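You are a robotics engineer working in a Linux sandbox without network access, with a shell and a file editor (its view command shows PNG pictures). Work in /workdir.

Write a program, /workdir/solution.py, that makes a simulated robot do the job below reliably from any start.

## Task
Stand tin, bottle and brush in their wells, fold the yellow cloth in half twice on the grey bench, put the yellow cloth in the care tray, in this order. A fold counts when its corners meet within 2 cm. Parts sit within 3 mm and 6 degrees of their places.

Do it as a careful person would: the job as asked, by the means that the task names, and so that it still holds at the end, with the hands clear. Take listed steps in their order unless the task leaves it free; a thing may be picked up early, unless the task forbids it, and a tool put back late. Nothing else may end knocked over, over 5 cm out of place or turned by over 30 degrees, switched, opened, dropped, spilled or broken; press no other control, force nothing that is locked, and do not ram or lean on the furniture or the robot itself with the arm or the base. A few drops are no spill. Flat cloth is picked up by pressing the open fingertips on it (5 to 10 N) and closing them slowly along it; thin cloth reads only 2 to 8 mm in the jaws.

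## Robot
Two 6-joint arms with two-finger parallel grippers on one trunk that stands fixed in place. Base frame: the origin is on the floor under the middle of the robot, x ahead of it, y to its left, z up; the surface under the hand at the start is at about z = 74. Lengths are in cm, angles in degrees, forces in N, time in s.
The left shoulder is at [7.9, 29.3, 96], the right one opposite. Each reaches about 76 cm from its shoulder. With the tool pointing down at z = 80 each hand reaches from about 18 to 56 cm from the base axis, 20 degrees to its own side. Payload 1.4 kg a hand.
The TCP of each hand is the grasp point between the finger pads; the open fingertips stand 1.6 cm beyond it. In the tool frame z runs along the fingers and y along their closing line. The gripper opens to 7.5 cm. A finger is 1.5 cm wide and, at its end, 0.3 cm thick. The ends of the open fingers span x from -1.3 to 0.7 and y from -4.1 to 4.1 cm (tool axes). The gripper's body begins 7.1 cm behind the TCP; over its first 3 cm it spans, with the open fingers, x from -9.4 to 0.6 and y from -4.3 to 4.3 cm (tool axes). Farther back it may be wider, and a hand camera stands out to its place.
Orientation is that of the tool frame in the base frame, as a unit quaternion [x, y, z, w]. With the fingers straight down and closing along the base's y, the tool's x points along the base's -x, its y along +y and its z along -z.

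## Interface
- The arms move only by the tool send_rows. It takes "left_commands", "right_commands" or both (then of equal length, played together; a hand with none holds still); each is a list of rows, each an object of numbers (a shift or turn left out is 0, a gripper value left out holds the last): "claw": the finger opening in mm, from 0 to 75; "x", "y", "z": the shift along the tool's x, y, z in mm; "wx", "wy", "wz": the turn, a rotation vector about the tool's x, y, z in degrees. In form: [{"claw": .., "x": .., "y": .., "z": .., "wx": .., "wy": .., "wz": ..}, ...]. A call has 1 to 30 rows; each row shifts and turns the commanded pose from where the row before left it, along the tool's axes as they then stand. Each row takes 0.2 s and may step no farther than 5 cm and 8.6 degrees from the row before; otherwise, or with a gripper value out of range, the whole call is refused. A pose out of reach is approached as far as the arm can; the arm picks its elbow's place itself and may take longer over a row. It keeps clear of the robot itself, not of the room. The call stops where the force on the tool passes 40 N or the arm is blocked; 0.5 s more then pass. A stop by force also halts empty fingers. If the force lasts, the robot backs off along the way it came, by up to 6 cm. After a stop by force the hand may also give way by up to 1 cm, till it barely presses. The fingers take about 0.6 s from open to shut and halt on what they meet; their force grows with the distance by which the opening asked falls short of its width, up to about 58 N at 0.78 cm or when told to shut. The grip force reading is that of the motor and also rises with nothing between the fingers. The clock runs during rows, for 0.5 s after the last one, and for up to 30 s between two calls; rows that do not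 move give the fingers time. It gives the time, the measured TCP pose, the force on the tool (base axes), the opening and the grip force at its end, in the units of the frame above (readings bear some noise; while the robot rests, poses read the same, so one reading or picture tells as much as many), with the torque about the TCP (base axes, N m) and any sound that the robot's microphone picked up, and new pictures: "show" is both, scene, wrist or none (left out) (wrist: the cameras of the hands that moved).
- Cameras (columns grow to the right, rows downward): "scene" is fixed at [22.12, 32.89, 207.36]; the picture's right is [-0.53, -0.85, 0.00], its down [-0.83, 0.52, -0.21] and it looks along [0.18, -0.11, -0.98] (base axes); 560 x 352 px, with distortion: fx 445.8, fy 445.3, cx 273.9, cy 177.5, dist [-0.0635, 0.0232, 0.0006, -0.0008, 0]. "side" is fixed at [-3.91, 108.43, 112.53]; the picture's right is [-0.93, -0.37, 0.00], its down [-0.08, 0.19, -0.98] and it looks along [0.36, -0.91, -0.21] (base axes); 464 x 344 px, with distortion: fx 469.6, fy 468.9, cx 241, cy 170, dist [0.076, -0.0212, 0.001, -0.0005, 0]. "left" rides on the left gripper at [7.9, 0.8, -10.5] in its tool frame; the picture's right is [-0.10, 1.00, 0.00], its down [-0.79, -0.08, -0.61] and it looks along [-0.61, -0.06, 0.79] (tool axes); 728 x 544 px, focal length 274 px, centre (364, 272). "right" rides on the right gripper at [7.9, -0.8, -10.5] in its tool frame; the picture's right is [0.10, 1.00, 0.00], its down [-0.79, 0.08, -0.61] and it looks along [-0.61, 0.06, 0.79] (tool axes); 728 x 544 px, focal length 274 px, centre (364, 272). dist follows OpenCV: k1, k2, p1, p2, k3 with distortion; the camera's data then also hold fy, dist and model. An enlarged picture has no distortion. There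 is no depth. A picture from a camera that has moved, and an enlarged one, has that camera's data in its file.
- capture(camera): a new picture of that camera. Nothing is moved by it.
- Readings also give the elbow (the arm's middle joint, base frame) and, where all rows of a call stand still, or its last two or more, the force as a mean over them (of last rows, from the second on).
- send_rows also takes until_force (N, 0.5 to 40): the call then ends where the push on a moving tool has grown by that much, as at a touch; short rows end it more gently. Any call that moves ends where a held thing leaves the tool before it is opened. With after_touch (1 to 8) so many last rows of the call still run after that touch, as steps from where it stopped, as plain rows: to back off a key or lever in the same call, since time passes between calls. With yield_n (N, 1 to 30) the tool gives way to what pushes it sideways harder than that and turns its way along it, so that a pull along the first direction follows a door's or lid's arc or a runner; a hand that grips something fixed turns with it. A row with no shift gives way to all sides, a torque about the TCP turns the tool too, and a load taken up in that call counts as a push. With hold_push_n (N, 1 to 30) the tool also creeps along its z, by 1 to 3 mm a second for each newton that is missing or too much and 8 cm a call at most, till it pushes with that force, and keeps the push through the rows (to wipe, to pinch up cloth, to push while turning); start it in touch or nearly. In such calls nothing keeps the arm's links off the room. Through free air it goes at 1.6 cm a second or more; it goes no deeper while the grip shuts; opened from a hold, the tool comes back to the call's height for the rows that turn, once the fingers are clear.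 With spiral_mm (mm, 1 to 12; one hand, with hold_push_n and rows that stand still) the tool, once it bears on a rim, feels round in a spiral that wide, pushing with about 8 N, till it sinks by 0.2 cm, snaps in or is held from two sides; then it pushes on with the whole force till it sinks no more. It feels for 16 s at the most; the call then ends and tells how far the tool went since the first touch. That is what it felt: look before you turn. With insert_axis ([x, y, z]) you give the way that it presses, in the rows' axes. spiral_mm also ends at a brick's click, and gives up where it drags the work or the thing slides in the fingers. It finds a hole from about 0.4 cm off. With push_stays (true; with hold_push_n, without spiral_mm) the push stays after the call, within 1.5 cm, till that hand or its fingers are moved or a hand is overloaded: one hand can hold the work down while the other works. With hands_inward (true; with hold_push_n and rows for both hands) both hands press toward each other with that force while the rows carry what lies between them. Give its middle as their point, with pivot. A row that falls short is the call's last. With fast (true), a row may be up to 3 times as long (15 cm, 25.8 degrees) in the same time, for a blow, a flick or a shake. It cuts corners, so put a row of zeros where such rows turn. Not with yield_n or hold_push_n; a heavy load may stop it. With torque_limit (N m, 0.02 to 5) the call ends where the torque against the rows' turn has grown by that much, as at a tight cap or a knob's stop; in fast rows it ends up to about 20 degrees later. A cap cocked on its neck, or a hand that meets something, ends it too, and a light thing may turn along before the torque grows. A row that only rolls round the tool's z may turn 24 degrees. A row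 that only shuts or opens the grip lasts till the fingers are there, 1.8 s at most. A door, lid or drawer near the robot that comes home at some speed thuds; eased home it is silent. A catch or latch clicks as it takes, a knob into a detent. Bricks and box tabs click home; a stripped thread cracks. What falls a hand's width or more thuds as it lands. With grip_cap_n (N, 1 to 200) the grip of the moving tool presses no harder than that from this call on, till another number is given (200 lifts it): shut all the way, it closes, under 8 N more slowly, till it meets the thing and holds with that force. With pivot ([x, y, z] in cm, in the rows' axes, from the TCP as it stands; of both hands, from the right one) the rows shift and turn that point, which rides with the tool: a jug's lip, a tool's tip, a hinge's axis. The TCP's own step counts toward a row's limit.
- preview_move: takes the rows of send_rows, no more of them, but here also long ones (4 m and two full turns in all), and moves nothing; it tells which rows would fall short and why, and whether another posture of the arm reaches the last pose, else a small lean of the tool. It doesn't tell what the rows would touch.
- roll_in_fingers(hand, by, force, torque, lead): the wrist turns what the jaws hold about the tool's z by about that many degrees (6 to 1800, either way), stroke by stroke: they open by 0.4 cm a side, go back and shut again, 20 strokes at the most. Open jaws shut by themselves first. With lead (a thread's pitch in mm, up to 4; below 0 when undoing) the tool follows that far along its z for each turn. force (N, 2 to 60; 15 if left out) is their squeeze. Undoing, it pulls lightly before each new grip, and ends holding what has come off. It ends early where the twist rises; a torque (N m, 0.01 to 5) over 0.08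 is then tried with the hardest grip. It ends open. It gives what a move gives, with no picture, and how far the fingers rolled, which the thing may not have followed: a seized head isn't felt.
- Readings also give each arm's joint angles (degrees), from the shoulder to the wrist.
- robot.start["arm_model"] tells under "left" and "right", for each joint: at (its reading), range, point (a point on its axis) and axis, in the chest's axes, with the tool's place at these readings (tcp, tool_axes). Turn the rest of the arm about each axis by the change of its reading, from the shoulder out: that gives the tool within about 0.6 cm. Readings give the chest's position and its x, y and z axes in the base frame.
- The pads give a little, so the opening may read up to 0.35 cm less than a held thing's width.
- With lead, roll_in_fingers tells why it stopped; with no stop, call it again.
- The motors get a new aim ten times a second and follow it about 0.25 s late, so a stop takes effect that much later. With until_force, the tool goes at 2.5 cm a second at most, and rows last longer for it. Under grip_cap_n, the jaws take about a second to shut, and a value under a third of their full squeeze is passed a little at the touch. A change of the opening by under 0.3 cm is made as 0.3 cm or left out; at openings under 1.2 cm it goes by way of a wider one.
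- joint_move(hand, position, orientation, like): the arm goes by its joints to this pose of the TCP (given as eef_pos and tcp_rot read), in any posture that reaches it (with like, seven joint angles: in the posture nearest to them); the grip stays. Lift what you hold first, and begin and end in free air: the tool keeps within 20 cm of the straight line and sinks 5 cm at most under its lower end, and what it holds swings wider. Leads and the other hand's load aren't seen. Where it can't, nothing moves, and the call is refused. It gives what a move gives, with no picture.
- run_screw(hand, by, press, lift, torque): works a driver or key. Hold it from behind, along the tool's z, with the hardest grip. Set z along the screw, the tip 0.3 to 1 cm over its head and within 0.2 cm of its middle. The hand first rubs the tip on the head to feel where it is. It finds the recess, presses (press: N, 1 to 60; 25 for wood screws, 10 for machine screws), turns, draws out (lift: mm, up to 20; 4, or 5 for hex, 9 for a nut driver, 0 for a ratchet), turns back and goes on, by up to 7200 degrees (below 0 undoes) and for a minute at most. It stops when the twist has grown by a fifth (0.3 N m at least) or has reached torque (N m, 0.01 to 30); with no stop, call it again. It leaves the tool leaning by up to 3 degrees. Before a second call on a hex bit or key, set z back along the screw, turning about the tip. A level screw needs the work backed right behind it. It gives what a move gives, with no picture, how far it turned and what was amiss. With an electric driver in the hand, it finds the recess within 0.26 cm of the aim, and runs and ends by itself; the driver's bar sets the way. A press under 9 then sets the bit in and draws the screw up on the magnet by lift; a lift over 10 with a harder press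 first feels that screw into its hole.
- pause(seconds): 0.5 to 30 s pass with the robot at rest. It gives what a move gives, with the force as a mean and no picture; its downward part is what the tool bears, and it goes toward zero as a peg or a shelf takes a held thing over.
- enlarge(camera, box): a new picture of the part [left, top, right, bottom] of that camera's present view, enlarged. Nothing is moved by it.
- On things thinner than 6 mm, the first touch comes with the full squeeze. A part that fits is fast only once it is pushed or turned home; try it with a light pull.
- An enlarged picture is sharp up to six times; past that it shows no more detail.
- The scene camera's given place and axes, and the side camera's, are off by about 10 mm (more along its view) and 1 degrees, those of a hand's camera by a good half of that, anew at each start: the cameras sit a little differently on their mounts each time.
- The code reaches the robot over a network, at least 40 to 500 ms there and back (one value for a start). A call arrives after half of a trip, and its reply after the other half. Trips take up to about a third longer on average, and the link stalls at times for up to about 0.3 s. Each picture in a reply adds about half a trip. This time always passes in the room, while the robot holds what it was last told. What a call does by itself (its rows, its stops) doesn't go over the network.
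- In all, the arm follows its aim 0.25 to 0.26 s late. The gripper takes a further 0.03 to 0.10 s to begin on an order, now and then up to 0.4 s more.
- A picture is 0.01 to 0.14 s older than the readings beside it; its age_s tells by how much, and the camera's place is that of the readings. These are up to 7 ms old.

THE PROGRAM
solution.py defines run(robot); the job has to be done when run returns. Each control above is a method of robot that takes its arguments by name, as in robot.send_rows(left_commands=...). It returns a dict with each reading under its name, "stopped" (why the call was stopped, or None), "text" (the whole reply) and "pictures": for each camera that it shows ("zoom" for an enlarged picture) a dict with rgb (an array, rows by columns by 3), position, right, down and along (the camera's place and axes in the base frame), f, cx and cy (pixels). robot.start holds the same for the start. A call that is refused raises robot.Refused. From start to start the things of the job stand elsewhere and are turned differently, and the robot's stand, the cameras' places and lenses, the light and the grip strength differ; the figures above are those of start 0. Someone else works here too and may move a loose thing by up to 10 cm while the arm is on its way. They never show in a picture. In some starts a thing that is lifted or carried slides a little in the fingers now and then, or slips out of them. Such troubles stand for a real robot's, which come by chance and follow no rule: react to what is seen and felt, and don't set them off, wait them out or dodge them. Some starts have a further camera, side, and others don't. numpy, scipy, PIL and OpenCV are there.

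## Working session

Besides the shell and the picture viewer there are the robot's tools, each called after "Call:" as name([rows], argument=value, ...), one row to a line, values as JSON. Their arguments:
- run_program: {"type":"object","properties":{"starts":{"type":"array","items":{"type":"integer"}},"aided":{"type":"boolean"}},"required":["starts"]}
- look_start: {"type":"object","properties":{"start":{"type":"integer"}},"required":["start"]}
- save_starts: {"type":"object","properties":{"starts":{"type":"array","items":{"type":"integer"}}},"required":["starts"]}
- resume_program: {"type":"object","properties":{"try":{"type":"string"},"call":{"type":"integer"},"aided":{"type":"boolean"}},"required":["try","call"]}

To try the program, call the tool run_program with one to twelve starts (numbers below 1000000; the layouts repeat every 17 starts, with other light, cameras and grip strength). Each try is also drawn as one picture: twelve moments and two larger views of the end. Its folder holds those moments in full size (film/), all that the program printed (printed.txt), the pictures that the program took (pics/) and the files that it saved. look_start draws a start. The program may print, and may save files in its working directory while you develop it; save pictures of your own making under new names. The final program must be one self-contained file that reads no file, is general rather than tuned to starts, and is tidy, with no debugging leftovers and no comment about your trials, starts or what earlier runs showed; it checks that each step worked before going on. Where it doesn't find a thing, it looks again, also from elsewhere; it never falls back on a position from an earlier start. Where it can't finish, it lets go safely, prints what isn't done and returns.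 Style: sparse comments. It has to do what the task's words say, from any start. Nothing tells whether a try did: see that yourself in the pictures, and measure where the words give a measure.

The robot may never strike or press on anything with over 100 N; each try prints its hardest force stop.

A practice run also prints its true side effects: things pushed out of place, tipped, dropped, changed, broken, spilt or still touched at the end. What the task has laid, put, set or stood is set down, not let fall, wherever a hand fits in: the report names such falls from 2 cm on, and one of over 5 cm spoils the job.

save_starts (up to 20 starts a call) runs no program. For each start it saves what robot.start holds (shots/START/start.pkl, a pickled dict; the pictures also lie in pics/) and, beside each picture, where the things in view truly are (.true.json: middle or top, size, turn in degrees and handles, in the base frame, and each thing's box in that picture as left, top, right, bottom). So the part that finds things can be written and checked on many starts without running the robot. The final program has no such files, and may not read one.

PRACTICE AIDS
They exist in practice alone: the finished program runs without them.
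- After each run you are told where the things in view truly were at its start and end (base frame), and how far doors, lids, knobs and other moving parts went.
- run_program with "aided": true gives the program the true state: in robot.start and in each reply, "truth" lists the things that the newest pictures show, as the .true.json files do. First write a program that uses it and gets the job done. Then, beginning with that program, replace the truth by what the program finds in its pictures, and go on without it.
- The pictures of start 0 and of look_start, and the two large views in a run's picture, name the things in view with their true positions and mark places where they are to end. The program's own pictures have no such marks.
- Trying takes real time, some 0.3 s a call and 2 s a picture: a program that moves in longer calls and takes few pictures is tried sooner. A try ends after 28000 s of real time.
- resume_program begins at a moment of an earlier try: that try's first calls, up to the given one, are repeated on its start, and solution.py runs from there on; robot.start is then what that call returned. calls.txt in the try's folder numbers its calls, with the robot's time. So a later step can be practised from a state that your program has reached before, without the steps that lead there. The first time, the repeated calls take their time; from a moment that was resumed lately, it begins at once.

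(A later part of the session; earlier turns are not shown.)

```bash
cd /workdir && cp -r src bak/src_x && cat src/h_cloth.py src/i_folding.py
```

```text
# ---------------------------------------------------------------- seeing the cloth and the bench

def outlines(view, mask, blocked, z):
    """The outlines of a mask's patches on a level, largest first, without their blocked parts."""
    mask = cv2.morphologyEx((mask & (view.hidden == 0)).astype(np.uint8), cv2.MORPH_OPEN, np.ones((3, 3), np.uint8))
    contours = cv2.findContours(mask, cv2.RETR_EXTERNAL, cv2.CHAIN_APPROX_NONE)[0]
    blocked = np.pad((view.hidden | blocked)[1:-1, 1:-1], 1, constant_values=1)
    blocked = cv2.dilate(blocked, np.ones((5, 5), np.uint8))
    patches = []
    for contour in sorted(contours, key=cv2.contourArea, reverse=True)[:5]:
        pixels = contour[blocked[contour[:, 0, 1], contour[:, 0, 0]] == 0, 0]
        points = view.on_level(pixels, z)
        points = points[(apply(inverse(view.pose), points)[:, 2] > 0) & (np.abs(points[:, :2] - (45, 15)) < 55).all(1)]
        if len(points) > 30:
            points[:, 2] = BENCH
            patches.append(points[np.unique(np.rint(points / 0.15), axis=0, return_index=True)[1]])
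    return patches


def cloth_patches(view, height=0.15):
    return outlines(view, is_yellow(view.rgb), False, BENCH + height)


def cloth_outline(view, height=0.15):
    return (cloth_patches(view, height) + [np.zeros((0, 3))])[0]


def fit_side(outline, start, end, width):
    """The straight part of an outline near a line, as a point and a direction, or None."""
    middle, along = (start + end) / 2, unit(end - start)
    across = np.cross(UP, along)
    run, off = (outline - middle) @ along, (outline - middle) @ across
    near = (np.abs(run) < norm(end - start) / 2) & (np.abs(off) < width)
    run, off = run[near], off[near]
    if len(run) < 12:
        return None
    slopes, offsets = np.mgrid[-0.3:0.31:0.02, -width:width:0.1].reshape(2, -1)
    votes = np.maximum(1 - ((off - slopes[:, None] * run - offsets[:, None]) / 0.35) ** 2, 0).sum(1)
    best = (votes * (1 - np.abs(slopes))).argmax()
    close = np.abs(off - slopes[best] * run - offsets[best]) < 0.4
    if close.sum() < 12 or np.ptp(run[close]) < 2:
        return None
    slope, offset = np.polyfit(run[close], off[close], 1)
    return middle + offset * across, unit(along + slope * across)


def crossing(first, second):
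    (point, along), (other, way) = first, second
    return point + along * np.cross(other - point, way)[2] / np.cross(along, way)[2]


def bench_edge(view, start, end, width):
    """The bench's edge near a line, as a point and a direction, or None."""
    cloth = cv2.dilate(is_yellow(view.rgb).astype(np.uint8), np.ones((7, 7), np.uint8))
    patches = outlines(view, (view.rgb.min(-1) > 0.52) | (cloth > 0), cloth, BENCH)
    return fit_side(patches[0], start, end, width) if patches else None


def cloth_corner(view, guess, outward, radius, height=0.15):
    """The cloth's outermost corner near a guess, or None."""
    outline = cloth_outline(view, height)
    near = outline[np.linalg.norm(outline - guess, axis=1) < radius]
    if len(near) < 15:
        return None
    corner = near[(near @ outward).argmax()]
    around = outline[np.linalg.norm(outline - corner, axis=1) < 2.5] - corner
    aside = around @ np.cross(UP, outward)
    return corner if aside.min() < -1 and aside.max() > 1 and (around @ outward).max() < 0.2 else None


class Sheet:
    """A four-sided outline. Its corners are near left, near right, far right and far left, seen along a bearing."""

    def __init__(self, outline, ahead=0.0):
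        box = cv2.boxPoints(cv2.minAreaRect(outline[:, :2].astype(np.float32))).astype(float)
        order = np.argsort([(bearing(corner - box.mean(0)) - 90 - ahead) % 360 for corner in box])
        box = np.c_[box, np.full(4, BENCH)][order]
        lines = list(zip(box, np.roll(box, -1, 0)))
        fits = [fit_side(outline, start, end, 2.0) for start, end in lines]
        sides, self.whole = [fit or (start, unit(end - start)) for fit, (start, end) in zip(fits, lines)], all(fits)
        self.corners = a, b, c, d = np.array([crossing(sides[k - 1], sides[k]) for k in range(4)])
        self.middle, self.outline = self.corners.mean(0), outline
        self.length, self.width = norm(b + c - a - d) / 2, norm(c + d - a - b) / 2
        self.right = unit(b + c - a - d)
        self.far = np.cross(UP, self.right)

    def measures(self, length, width, within):
        return self.whole and abs(self.length - length) < within and abs(self.width - width) < within
# ---------------------------------------------------------------- handling the cloth

AHEAD, LEFT = np.eye(3)[:2]
CLOTH_HELD, TAUT = 0.09, 0.5


class Press:
    """Hands that bear on the bench with a steady force."""

    def __init__(self, rig, poses, force):
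        self.rig, self.poses, self.force = rig, dict(poses), force
        rig.move({arm: [shifted(pose, 1.3 * UP)] for arm, pose in poses.items()})
        rig.settle(list(poses), 0.15, 0.5, 3)
        rig.move({arm: [shifted(pose, 0.2 * UP)] for arm, pose in poses.items()}, step=0.5, rest=2)
        self.aims = {arm: arm.aim for arm in poses}
        for _ in range(7):
            if all(abs(force - arm.force[2]) < 1.3 for arm in poses):
                break
            self.adjust(0.0)
            rig.play({arm: [aim] * 3 for arm, aim in self.aims.items()})

    def adjust(self, gain):
        """Corrects the force, and takes out a share of what the fingertips trail behind."""
        for arm, pose in self.poses.items():
            down = np.clip((self.force - arm.force[2]) / 14, -0.3, 0.35)
            # A leaning hand would skid forward as it is pressed down.
            back = -1.6 * down * (arm.force[2] > 2.0) * pose[:3, 2]
            aside = (back + gain * (tip_of(pose) - tip_of(arm.pose))) * [1, 1, 0]
            self.aims[arm] = shifted(self.aims[arm], aside - down * UP)

    def glide(self, shifts, shares, openings=None):
        aims = {arm: [shifted(self.aims[arm], share * shift) for share in shares] for arm, shift in shifts.items()}
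        for arm, shift in shifts.items():
            self.aims[arm], self.poses[arm] = aims[arm][-1], shifted(self.poses[arm], shares[-1] * shift)
        self.rig.play(aims, None if openings is None else dict.fromkeys(aims, openings))

    def follow(self, paths):
        aims = {}
        for arm, path in paths.items():
            lead = self.aims[arm] @ inverse(arm.as_read(self.poses[arm]))
            aims[arm] = [lead @ arm.as_read(pose) for pose in path + path[-1:]]
            self.aims[arm], self.poses[arm] = aims[arm][-1], path[-1]
        self.rig.play(aims)

    def anchor(self):
        self.poses = {arm: tip_pose(tip_of(arm.pose), pose[:3, :3]) for arm, pose in self.poses.items()}

    def shut(self, inward, lead=0.0):
        """Closes the fingers slowly: the inner ones stay, and the outer ones sweep in, led against their friction."""
        self.anchor()
        self.aims = {arm: shifted(self.aims[arm], lead * way) for arm, way in inward.items()}
        openings = np.arange(max(arm.opening for arm in inward) - 0.35, 1.25, -0.35)
        for first in range(0, len(openings), 5):
            part = list(openings[first:first + 5])
            self.adjust(0.7)
            self.glide({arm: 0.175 * (way - abs(self.poses[arm][2, 1]) * UP) for arm, way in inward.items()},
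                       range(1, len(part) + 1), openings=part)
        self.adjust(0.7)
        self.rig.play({arm: [aim] * 4 for arm, aim in self.aims.items()}, dict.fromkeys(inward, [0]), grip_cap_n=200)

    def spread(self, inward, opening):
        """Opens the fingers slowly: the inner ones stay, and the outer ones draw the pinched cloth out flat."""
        self.anchor()
        openings = np.arange(1.3, opening + 0.1, 0.5)
        self.glide({arm: 0.5 * (abs(self.poses[arm][2, 1]) * UP - way) for arm, way in inward.items()},
                   list(openings) + [opening] * 3, list(openings))

    def rise(self, height):
        self.anchor()
        for arm, pose in self.poses.items():
            arm.goal = arm.as_read(pose)
        self.rig.move({arm: [shifted(pose, height * UP)] for arm, pose in self.poses.items()}, step=0.8)


def hover(rig, poses, height, opening):
    """Brings empty hands above these poses."""
    for arm, pose in poses.items():
        change = change_of(arm.pose[:3, 3], pose @ inverse(arm.pose))
        if norm(change[3:5]) > 12 or norm(change[:3]) > 50:
            if tip_of(arm.pose)[2] < BENCH + 7:
                rig.move({arm: [raised(arm, arm.pose, 9)]})
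            rig.jump(arm, raised(arm, pose, max(height, 14)))
    rig.move({arm: [raised(arm, pose, height)] for arm, pose in poses.items()}, opening=opening)


def look_at(rig, arm, points, yaw=0.0, lowest=14, opening=0):
    """Looks down on these points from as close by as shows them all."""
    middle, ahead = on_bench(np.mean(points, 0)), np.r_[heading(yaw), 0]
    inward = unit(on_bench(arm.foot) - middle)
    for height, lean, short, back in itertools.product(range(lowest, 30, 3), range(0, 31, 10), (0, 4, 8, 12), range(0, 21, 2)):
        pose = tip_pose(middle + height * UP - back * ahead + short * inward, pointing(yaw, lean))
        right, down, along = apply(inverse(pose @ arm.camera_on_tool), points).T
        if (np.abs(right) < 1.25 * along).all() and (np.abs(down + 0.35 * along) < 0.6 * along).all() and arm.reaches(pose):
            hover(rig, {arm: pose}, height, opening)
            return rig.look(arm)
    raise Unfinished("the %s hand cannot look at the cloth" % arm.name)


def see_sheet(rig, arm, middle, length, width, ahead=0.0):
    """Finds the cloth near a place from above, as a sheet of about this size. Further views add what the fingers hide."""
    outline = np.zeros((0, 3))
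    for spare, turned, opening in ((3, 0, 0), (3, 0, 7.4), (8, 20, 0), (8, -20, 7.4)):
        corners = np.mgrid[-1:2:2, -1:2:2, 0:1].reshape(3, -1).T * [width / 2 + spare, length / 2 + spare, 0]
        view = look_at(rig, arm, apply(flat(*middle[:2], ahead), corners), ahead + turned, opening=opening)
        outline = np.r_[outline, cloth_outline(view, 0.4)]
        if len(outline):
            sheet = Sheet(outline, ahead)
            if sheet.measures(length, width, 3.0):
                return sheet
            middle = sheet.middle
    raise Unfinished("the cloth was not seen lying as it should")


def find_edge(rig, guess, outward, doubt, yaw):
    """A point on the bench's edge near a guess, seen by the left hand from afar and then from close by."""
    along = np.cross(UP, outward)
    for turned, height in ((0, 14), (15, 20), (-15, 17)):
        edge = bench_edge(look_at(rig, rig.left, [guess - doubt * outward, guess + doubt * outward], yaw + turned, height),
                          guess - 14 * along, guess + 14 * along, doubt)
        if edge:
            point = edge[0]
            close = bench_edge(look_at(rig, rig.left, [np.maximum(point, (26, 0, 0))], yaw, 5), point - 10 * along, point + 10 * along, 3.5)
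            return (close or edge)[0]
    raise Unfinished("the bench's edge was not found")


def find_cloth(rig):
    """The open cloth, from the scene camera or else from the left hand."""
    for arm in rig.arms:
        park(rig, arm)
    for attempt in range(3):
        if attempt < 2:
            view = rig.overview(on_bench([48, 22]), 42 + 15 * attempt)
        else:
            view = look_at(rig, rig.left, [on_bench([20, 22]), on_bench([70, 22])])
        for outline in cloth_patches(view):
            sheet = Sheet(outline)
            if sheet.length > 20 and sheet.measures(sheet.width, sheet.length, 6):
                return sheet
    raise Unfinished("the cloth was not found lying open")


def pressing_path(arm, points, angles):
    """Poses with the fingertips at these points, turned by these angles, that lean least to be in reach."""
    yaw = arm.toward(points.mean(0)) - angles.mean()
    for lean, turned in itertools.product(range(10, 41, 5), (0, -15, 15)):
        poses = [tip_pose(point, pointing(yaw + turned + angle, lean)) for point, angle in zip(points, angles)]
        if all(arm.reaches(pose, 0.6) for pose in (poses[0], poses[len(poses) // 2], poses[-1])):
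            return poses
    return None


def steer_cloth(rig, sheet, middle, angle):
    """Turns the open cloth and slides it toward this middle, between two fingertips that keep it taut."""
    shares = np.linspace(0, 1, 4 * int(max(abs(angle) / 11, norm(middle - sheet.middle) / 3) + 1) + 1)
    # While the cloth lies askew, its corners need more room.
    askew = np.abs(np.sin(2 * np.radians(bearing(sheet.far) + shares * angle)))
    middles = middle + askew[:, None] * np.array([1.5, 3.5, 0])
    middles += (sheet.middle - middles[0]) * (1 - shares[:, None]) ** 1.5
    for radius, apart, spoke in itertools.product((13, 10), (180, 160, 140), (70, 60, 80, 50, 90, 40, 100)):
        paths = {}
        for arm, first in zip(rig.arms, (spoke + 90 - apart / 2, spoke + 90 + apart / 2)):
            spokes = np.c_[heading(first + (shares - 0.5) * angle).T, 0 * shares]
            paths[arm] = pressing_path(arm, middles + (radius + TAUT * shares[:, None]) * spokes, shares * angle)
        if all(paths.values()):
            break
    else:
        raise Unfinished("the cloth lies out of reach")
    slide_along(rig, paths, 6)


def slide_along(rig, paths, rise, opening=0, force=4):
    """Slides the fingertips along these paths with a light push, and lifts them."""
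    poses = {arm: path[0] for arm, path in paths.items()}
    hover(rig, poses, 3, opening)
    press = Press(rig, poses, force)
    for first in range(1, len(paths[rig.left]) + 1, 4):
        press.adjust(0.5)
        press.follow({arm: (path[first:first + 4] + path[-1:] * 3)[:4] for arm, path in paths.items()})
    press.rise(rise)


def square_cloth(rig, middle):
    """Brings the open cloth square to the robot around this middle."""
    for attempt in range(6):
        sheet = find_cloth(rig)
        if abs(bearing(sheet.far)) < 5 + attempt and norm(sheet.middle - middle) < 3 + attempt / 2:
            return sheet
        steer_cloth(rig, sheet, middle, -bearing(sheet.far))
    return find_cloth(rig)


def scoop_pose(arm, edge, inward, yaw, depth, thickness, leans):
    """One fingertip on the bench just outside an edge of the cloth, and the other this deep on the cloth."""
    middle = on_bench(edge, thickness / 2) + (depth - 0.7) / 2 * inward
    tilt = turn(np.degrees(thickness / (depth + 0.7)) * np.cross(inward, UP))
    for margin, lean in itertools.product((1.0, 0.4), leans):
        pose = tip_pose(middle, tilt @ pointing(yaw, lean))
        if all(arm.reaches(shifted(pose, ahead * inward + height * UP), margin) for ahead in (0, 2) for height in (-0.5, 4)):
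            return pose
    raise Unfinished("the cloth is out of the %s arm's reach" % arm.name)


def let_cloth_go(rig, inward, opening=4.0):
    """Opens the outer fingers, which lays the held edge out flat, and lifts the hands."""
    openings = [1.3] + list(np.arange(1.8, opening + 0.1, 0.5))
    widths = openings + openings[-1:] * 3
    rig.play({arm: [shifted(arm.aim, -width / 2 * way) for width in widths] for arm, way in inward.items()},
             dict.fromkeys(inward, openings))
    paths = {}
    for arm, way in inward.items():
        pose = shifted(arm.as_true(arm.goal, arm.errors), -opening / 2 * way)
        arm.goal, paths[arm] = arm.as_read(pose), [raised(arm, shifted(pose, -1.5 * way), 8)]
    rig.move(paths, step=1.0)


# ---------------------------------------------------------------- the first fold

CORNER_INSET, CORNER_DEPTH = 2.3, 3.7
# How far the cloth's edge ends up beyond the fingers that held it.
HEM = {"left": 3.85, "right": 3.55}


def take_corners(rig, corners):
    """Pinches up the cloth's near corners with hands that face each other. Returns their poses, or None."""
    def scoops():
        across = unit(corners[rig.left] - corners[rig.right])
        inward = np.cross(across, UP)
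        return inward, {arm: scoop_pose(arm, corner - arm.side * CORNER_INSET * across, inward, bearing(-arm.side * across),
                                        CORNER_DEPTH, 0.12, (10, 15, 20, 25, 30, 35, 5, 0)) for arm, corner in corners.items()}

    inward, poses = scoops()
    hover(rig, poses, 5, CORNER_DEPTH + 0.7)
    for arm in rig.arms:
        corners[arm] = cloth_corner(rig.look(arm), corners[arm], unit(arm.side * np.cross(UP, inward) - inward), 5)
        if corners[arm] is None:
            return None
    inward, poses = scoops()
    press = Press(rig, poses, 7)
    press.shut(dict.fromkeys(rig.arms, inward))
    press.rise(4)
    if min(arm.opening for arm in rig.arms) > CLOTH_HELD:
        return press.poses
    rig.move({arm: [shifted(pose, 1.2 * UP)] for arm, pose in press.poses.items()})
    let_cloth_go(rig, dict.fromkeys(rig.arms, inward))
    return None


def lay_in_two(rig, poses, place, size):
    """Lets the cloth hang, lays its lower half from this place on, and brings the held half back over it.

    Returns the middle of the strip, or None if the cloth had to be laid out open again.
    """
    line = tip_of(poses[rig.left]) - tip_of(poses[rig.right])
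    span, drop = norm(line[:2]), size - CORNER_DEPTH + 0.7
    rotations = {arm: turn([0, 0, 90 - bearing(line)]) @ pose[:3, :3] for arm, pose in poses.items()}

    def follow(way, path, **options):
        rig.move({arm: [carried(arm, rotations[arm], points[arm] + out * way + height * UP) for out, height in path]
                  for arm in rig.arms}, **options)

    points = {arm: place + arm.side * span / 2 * LEFT for arm in rig.arms}
    rig.move({arm: [raised(arm, shifted(pose, 5 * AHEAD), 15)] for arm, pose in poses.items()}, step=1.5, rest=0)
    follow(AHEAD, [(3.5, 26), (-5, drop + 2.8)], step=1.2, rest=10)
    # The lower edge is trailed along the bench at first, so that its corners cannot tuck under.
    follow(AHEAD, [(-3, drop + 0.8), (6.5, drop - 3), (17.5, drop - 13.5)], step=1.0, rest=0)
    corners = {arm: place + arm.side * size / 2 * LEFT for arm in rig.arms}
    way, seen = AHEAD, set()
    for stop, radius in (((10, 10.5), 7), ((5, 6.8), 3)):
        follow(way, [stop], step=1.0)
        for arm in rig.arms:
            corner = cloth_corner(rig.look(arm), corners[arm], unit(arm.side * LEFT - AHEAD), radius if arm in seen else 7)
            if corner is not None:
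                corners[arm] = corner
                seen.add(arm)
        across, middle = unit(corners[rig.left] - corners[rig.right]), sum(corners.values()) / 2
        way = np.cross(across, UP)
        points = {arm: middle + (arm.side * (span + 0.3) / 2 + 0.4) * across + HEM[arm.name] * way for arm in rig.arms}
    if len(seen) < 2 or min(arm.opening for arm in rig.arms) < CLOTH_HELD:
        follow(AHEAD, [(15, 11), (drop - 5, 4), (drop - 2.5, 1.8)], step=1.2)
        let_cloth_go(rig, dict.fromkeys(rig.arms, -AHEAD))
        return None
    follow(way, [(2.5, 4.7), (0.5, 3.6), (0, 3.0)], step=1.0)
    rig.settle(rig.arms, 0.15, 1.0, 2)
    let_cloth_go(rig, dict.fromkeys(rig.arms, way), CORNER_DEPTH + 0.3)
    return middle + size / 4 * way


def fold_once(rig, place):
    """Folds the open cloth so that its edges meet at this place. Returns the strip."""
    for attempt in range(4):
        sheet = square_cloth(rig, place + 12.5 * AHEAD)
        size = max(sheet.length, sheet.width)
        poses = take_corners(rig, dict(zip(rig.arms, sheet.corners)))
        middle = None if poses is None else lay_in_two(rig, poses, place, size)
        if middle is not None:
            park(rig, rig.right)
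            return see_sheet(rig, rig.left, middle, size, size / 2)
    raise Unfinished("the cloth could not be folded once")


# ---------------------------------------------------------------- the second fold

STRIP_BEARING = 12
# Where the strip's end is pinched, from its left corner, and where the fingers let it go, from the corner that it is to meet.
END_INSET, END_DEPTH = 7.2, 4.2
END_ASIDE, END_HEM = 7.1, 2.75


def pat(rig, arm, points):
    """Presses wrinkles flat at these points with the shut fingertips."""
    poses = [carried(arm, pointing(arm.toward(point)), on_bench(point, 0.25)) for point in points]
    hover(rig, {arm: poses[0]}, 4, 0)
    for pose in poses:
        rig.move({arm: [shifted(pose, 2.5 * UP)]})
        rig.settle([arm], 0.25, 1.0, 1)
        rig.move({arm: [shifted(pose, height * UP) for height in (-0.6, -0.6, -0.6, 2.5)]}, step=0.7, rest=0)
    rig.move({arm: [shifted(poses[-1], 6 * UP)]}, rest=0)


def turning_places(sheet, middle, angle):
    """The shares and places of a sheet that turns by this angle, going ahead early and sideways late to this middle."""
    shares = np.linspace(0, 1, 4 * int(max(abs(angle) / 11, norm(middle - sheet.middle) / 3) + 1) + 1)
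    shifts = (middle - sheet.middle)[:2] * np.c_[1 - (1 - shares) ** 2, shares ** 2]
    return [(share, flat(*sheet.middle[:2] + shift, bearing(sheet.far) + share * angle)) for share, shift in zip(shares, shifts)]


def turn_strip(rig, strip, middle, angle):
    """Turns the strip clockwise and slides it to this middle, with a fingertip near each end."""
    paths = {arm: [carried(arm, pointing(yaw + part * share * angle, 25), apply(place, [ahead, arm.side * (11.5 + TAUT * share), 0]))
                   for share, place in turning_places(strip, middle, angle)]
             for arm, ahead, yaw, part in ((rig.left, 1.5, 20, 0.8), (rig.right, -1.5, 95, 0.5))}
    slide_along(rig, paths, 2)
    rig.move({rig.right: [shifted(rig.right.pose, 6 * UP - 12 * LEFT)]}, rest=0)


def take_end(rig, strip):
    """Pinches up the middle of the strip's near end with the left hand. Returns the hand's pose, or None."""
    arm, way, edge = rig.left, strip.far, strip.corners[0] + END_INSET * strip.right

    def scoop():
        return scoop_pose(arm, edge, way, bearing(strip.right), END_DEPTH, 0.25, (15, 10, 20, 5, 25, 0, 30, 35))

    for aside, height in ((0, 5), (2, 7)):
        hover(rig, {arm: shifted(scoop(), -aside * strip.right)}, height, END_DEPTH + 0.7)
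        view = rig.look(arm)
        corner = cloth_corner(view, strip.corners[0], -unit(strip.right + way), 5)
        side = fit_side(cloth_outline(view), edge - 4 * strip.right, edge + 3 * strip.right, 2.5)
        if corner is not None and side is not None:
            break
    else:
        return None
    edge = crossing(side, (corner + END_INSET * strip.right, way))
    press = Press(rig, {arm: scoop()}, 11)
    press.shut({arm: way})
    press.rise(4)
    if arm.opening > CLOTH_HELD:
        return press.poses[arm]
    let_cloth_go(rig, {arm: way})
    return None


def far_end(view, corner, way, width):
    """The far left corner and the direction of the lying strip, or None. The corner itself need not be in view."""
    across = np.cross(UP, way)
    right = cloth_corner(view, corner - width * across, unit(way - across), 9)
    side = None if right is None else fit_side(cloth_outline(view), right + across, right + 14 * across, 3.5)
    if side is None:
        return None
    across, way = side[1], np.cross(side[1], UP)
    corner = crossing(side, (right + width * across, way)) + 0.3 * way
    left = cloth_corner(view, corner, unit(way + across), 3)
    return corner if left is None else left, way


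def fold_over(rig, pose, strip, nearest):
    """Draws the strip back by its held end, and lays that end on the other. Returns the open corner and its direction, or None."""
    arm, way = rig.left, strip.far
    corner = strip.corners[3] - (max(tip_of(pose)[0] - nearest, 0) / way[0] + 1.0) * way

    def follow(path, twist=0, **options):
        across = np.cross(UP, way)
        rotation = turn([0, 0, bearing(way) - bearing(strip.far) + twist]) @ pose[:3, :3]
        rig.move({arm: [carried(arm, turn(roll * across) @ rotation, corner - END_ASIDE * across - short * way + height * UP)
                        for short, height, roll in path]}, **options)

    # The twist leads the creased side of the end, so that it does not curl back.
    follow([(strip.width - END_DEPTH - 1.2, 6, 0), (17, 7.5, 6)], 5, step=1.2, rest=0)
    for stop, twist in (((12, 7.5, 14), 5), ((END_HEM + 3.5, 5.5, 20), 2)):
        follow([stop], twist, step=1.0)
        # Seen from the side, the rounded crease makes the strip look wider.
        corner, way = far_end(rig.look(arm), corner, way, strip.width / 2 + 1.3) or (corner, way)
    if arm.opening < CLOTH_HELD:
        return None
    follow([(END_HEM + 1.2, 3.0, 20), (END_HEM, 2.0, 20)], step=1.0)
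    rig.settle([arm], 0.15, 1.0, 2)
    rig.grip([arm], [1.3, 1.8, 1.8])
    follow([(END_HEM - 1.3, 2.0, 0)], step=1.0, opening=3.5, rest=4)
    # The inner finger tips the standing hem over as it leaves.
    follow([(0, 1.1, 0), (-2, 1.1, 0), (-2.5, 6, 0)], step=0.7)
    return corner, way


def smooth_hem(rig, point, way):
    """Pins the stack at this point with one finger, and strokes the hem flat with the other."""
    arm = rig.left
    pose = carried(arm, turn(-3 * np.cross(UP, way)) @ pointing(bearing(way) - 90, 15), on_bench(point, 0.4))
    hover(rig, {arm: pose}, 4, 0)
    press = Press(rig, {arm: pose}, 5)
    press.spread({arm: -way}, 6.0)
    press.rise(5)


def fold_again(rig, strip, place):
    """Turns the strip to point ahead from this place, and folds it in half. Returns the stack."""
    length, width = strip.length, strip.width
    pat(rig, rig.left, [strip.corners[k] + 2.3 * strip.far + aside * strip.right for k, aside in ((1, -2), (0, 2))])
    middle = place + 16.5 * np.r_[heading(STRIP_BEARING), 0]
    turn_strip(rig, strip, middle, STRIP_BEARING - 90 - bearing(strip.far))
    park(rig, rig.right)
    for attempt in range(4):
        strip = Sheet(see_sheet(rig, rig.left, middle, length, width, STRIP_BEARING - 90).outline, STRIP_BEARING)
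        pose = take_end(rig, strip)
        laid = None if pose is None else fold_over(rig, pose, strip, max(place[0] - 10.5, 21))
        if laid is not None:
            corner, way = laid
            right = np.cross(way, UP)
            smooth_hem(rig, corner + 2.5 * right - 4.0 * way, way)
            return see_sheet(rig, rig.left, corner + width / 2 * (right - way), width, length / 2, bearing(way))
        middle = strip.middle
    raise Unfinished("the cloth could not be folded a second time")


# ---------------------------------------------------------------- laying the cloth in the tray

TIP_DEPTH = 4.5


def turn_stack(rig, stack, middle, angle):
    """Turns the stack under the open fingertips of the left hand, and slides it to this middle."""
    arm, places = rig.left, turning_places(stack, middle, angle)
    yaw = arm.toward(middle) - angle / 2
    for lean in range(0, 31, 5):
        path = [tip_pose(apply(place, 0.5 * UP), pointing(yaw + share * angle, lean)) for share, place in places]
        if all(arm.reaches(pose, 0.6) for pose in path):
            return slide_along(rig, {arm: path}, 4, 7.4, 6)
    raise Unfinished("the folded cloth lies out of reach")


def take_tip(rig, arm, stack):
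    """Pinches up the stack's far right corner. Returns whether it is held."""
    corner, inward = stack.corners[2], -unit(stack.right + stack.far)

    def scoop():
        return scoop_pose(arm, corner, inward, bearing(inward) - 90, TIP_DEPTH, 0.3, range(0, 41, 5))

    hover(rig, {arm: scoop()}, 6, TIP_DEPTH + 0.7)
    rig.settle([arm], 0.2, 0.7, 2)
    outline = cloth_outline(rig.look(arm), 0.4)
    near = outline[np.linalg.norm(outline - corner, axis=1) < 3.5]
    if len(near) > 15:
        corner = corner + ((near - corner) @ inward).min() * inward
    press = Press(rig, {arm: scoop()}, 11)
    press.shut({arm: inward}, 0.7)
    press.rise(2.5)
    if arm.opening < CLOTH_HELD:
        let_cloth_go(rig, {arm: inward})
        return False
    return True


def lay_in_tray(rig, stack, place):
    """Tows the stack over the rim by the corner in which its creases meet, and lays it down in the bay."""
    arm, size = rig.right, (stack.length + stack.width) / 2
    turn_stack(rig, stack, place, 90 - bearing(stack.far))
    find_tray_again(rig)
    for attempt in range(3):
        stack = see_sheet(rig, arm, place, size, size)
        if take_tip(rig, arm, stack):
            break
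    else:
        raise Unfinished("the folded cloth could not be picked up")
    change = rig.tray @ flat(*CLOTH_BAY, 0, 0) @ inverse(flat(*stack.middle[:2], bearing(stack.far)))
    end = apply(change, on_bench(tip_of(arm.pose))) + rig.tray[:3, :3] @ [-0.4, -1.3, TRAY_FLOOR]
    rotation, way = change[:3, :3] @ pointing(bearing(arm.pose[:3, 1]) - 90, 10), unit(rig.tray[:3, 0] - rig.tray[:3, 1])
    rig.move({arm: [raised(arm, shifted(arm.pose, 0.5 * way), 4.5)]}, step=1.0, rest=0)
    rig.move({arm: [carried(arm, rotation, end - back * turn([0, 0, 15]) @ way + height * UP)
                    for back, height in ((13, 4.5), (4, 4.2), (1.5, 3.2), (0, 1.8))]}, step=1.2)
    rig.settle([arm], 0.2, 1.0, 2)
    rig.grip([arm], [1.5, 2.5, 3, 3])
    rig.move({arm: [raised(arm, shifted(arm.pose, 0.5 * way), 14)]}, step=1.2)


def is_in_tray(rig):
    middle = apply(rig.tray, np.r_[CLOTH_BAY, 0])
    view = look_at(rig, rig.right, apply(flat(*middle[:2]), np.mgrid[-11:12:22, -11:12:22, 0:1].reshape(3, -1).T))
    tray = tray_in(rig, view, rim_edges)
    outline = apply(inverse(rig.tray if tray is None else tray), cloth_outline(view, 1.2))
    return len(outline) > 100 and (np.abs(outline[:, :2] - CLOTH_BAY) < 11).all()


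def free_corner(rig):
    """The near right corner of the free part of the bench, between its edge and the tray."""
    near = find_edge(rig, on_bench([27, 22]), -AHEAD, 12, -70)[0]
    rim = apply(rig.tray, rectangle(TRAY_HALF, 2)[0] @ np.eye(3)[:2])[:, 1].max()
    return on_bench([max(near, 26), max(rim, -7)])
```

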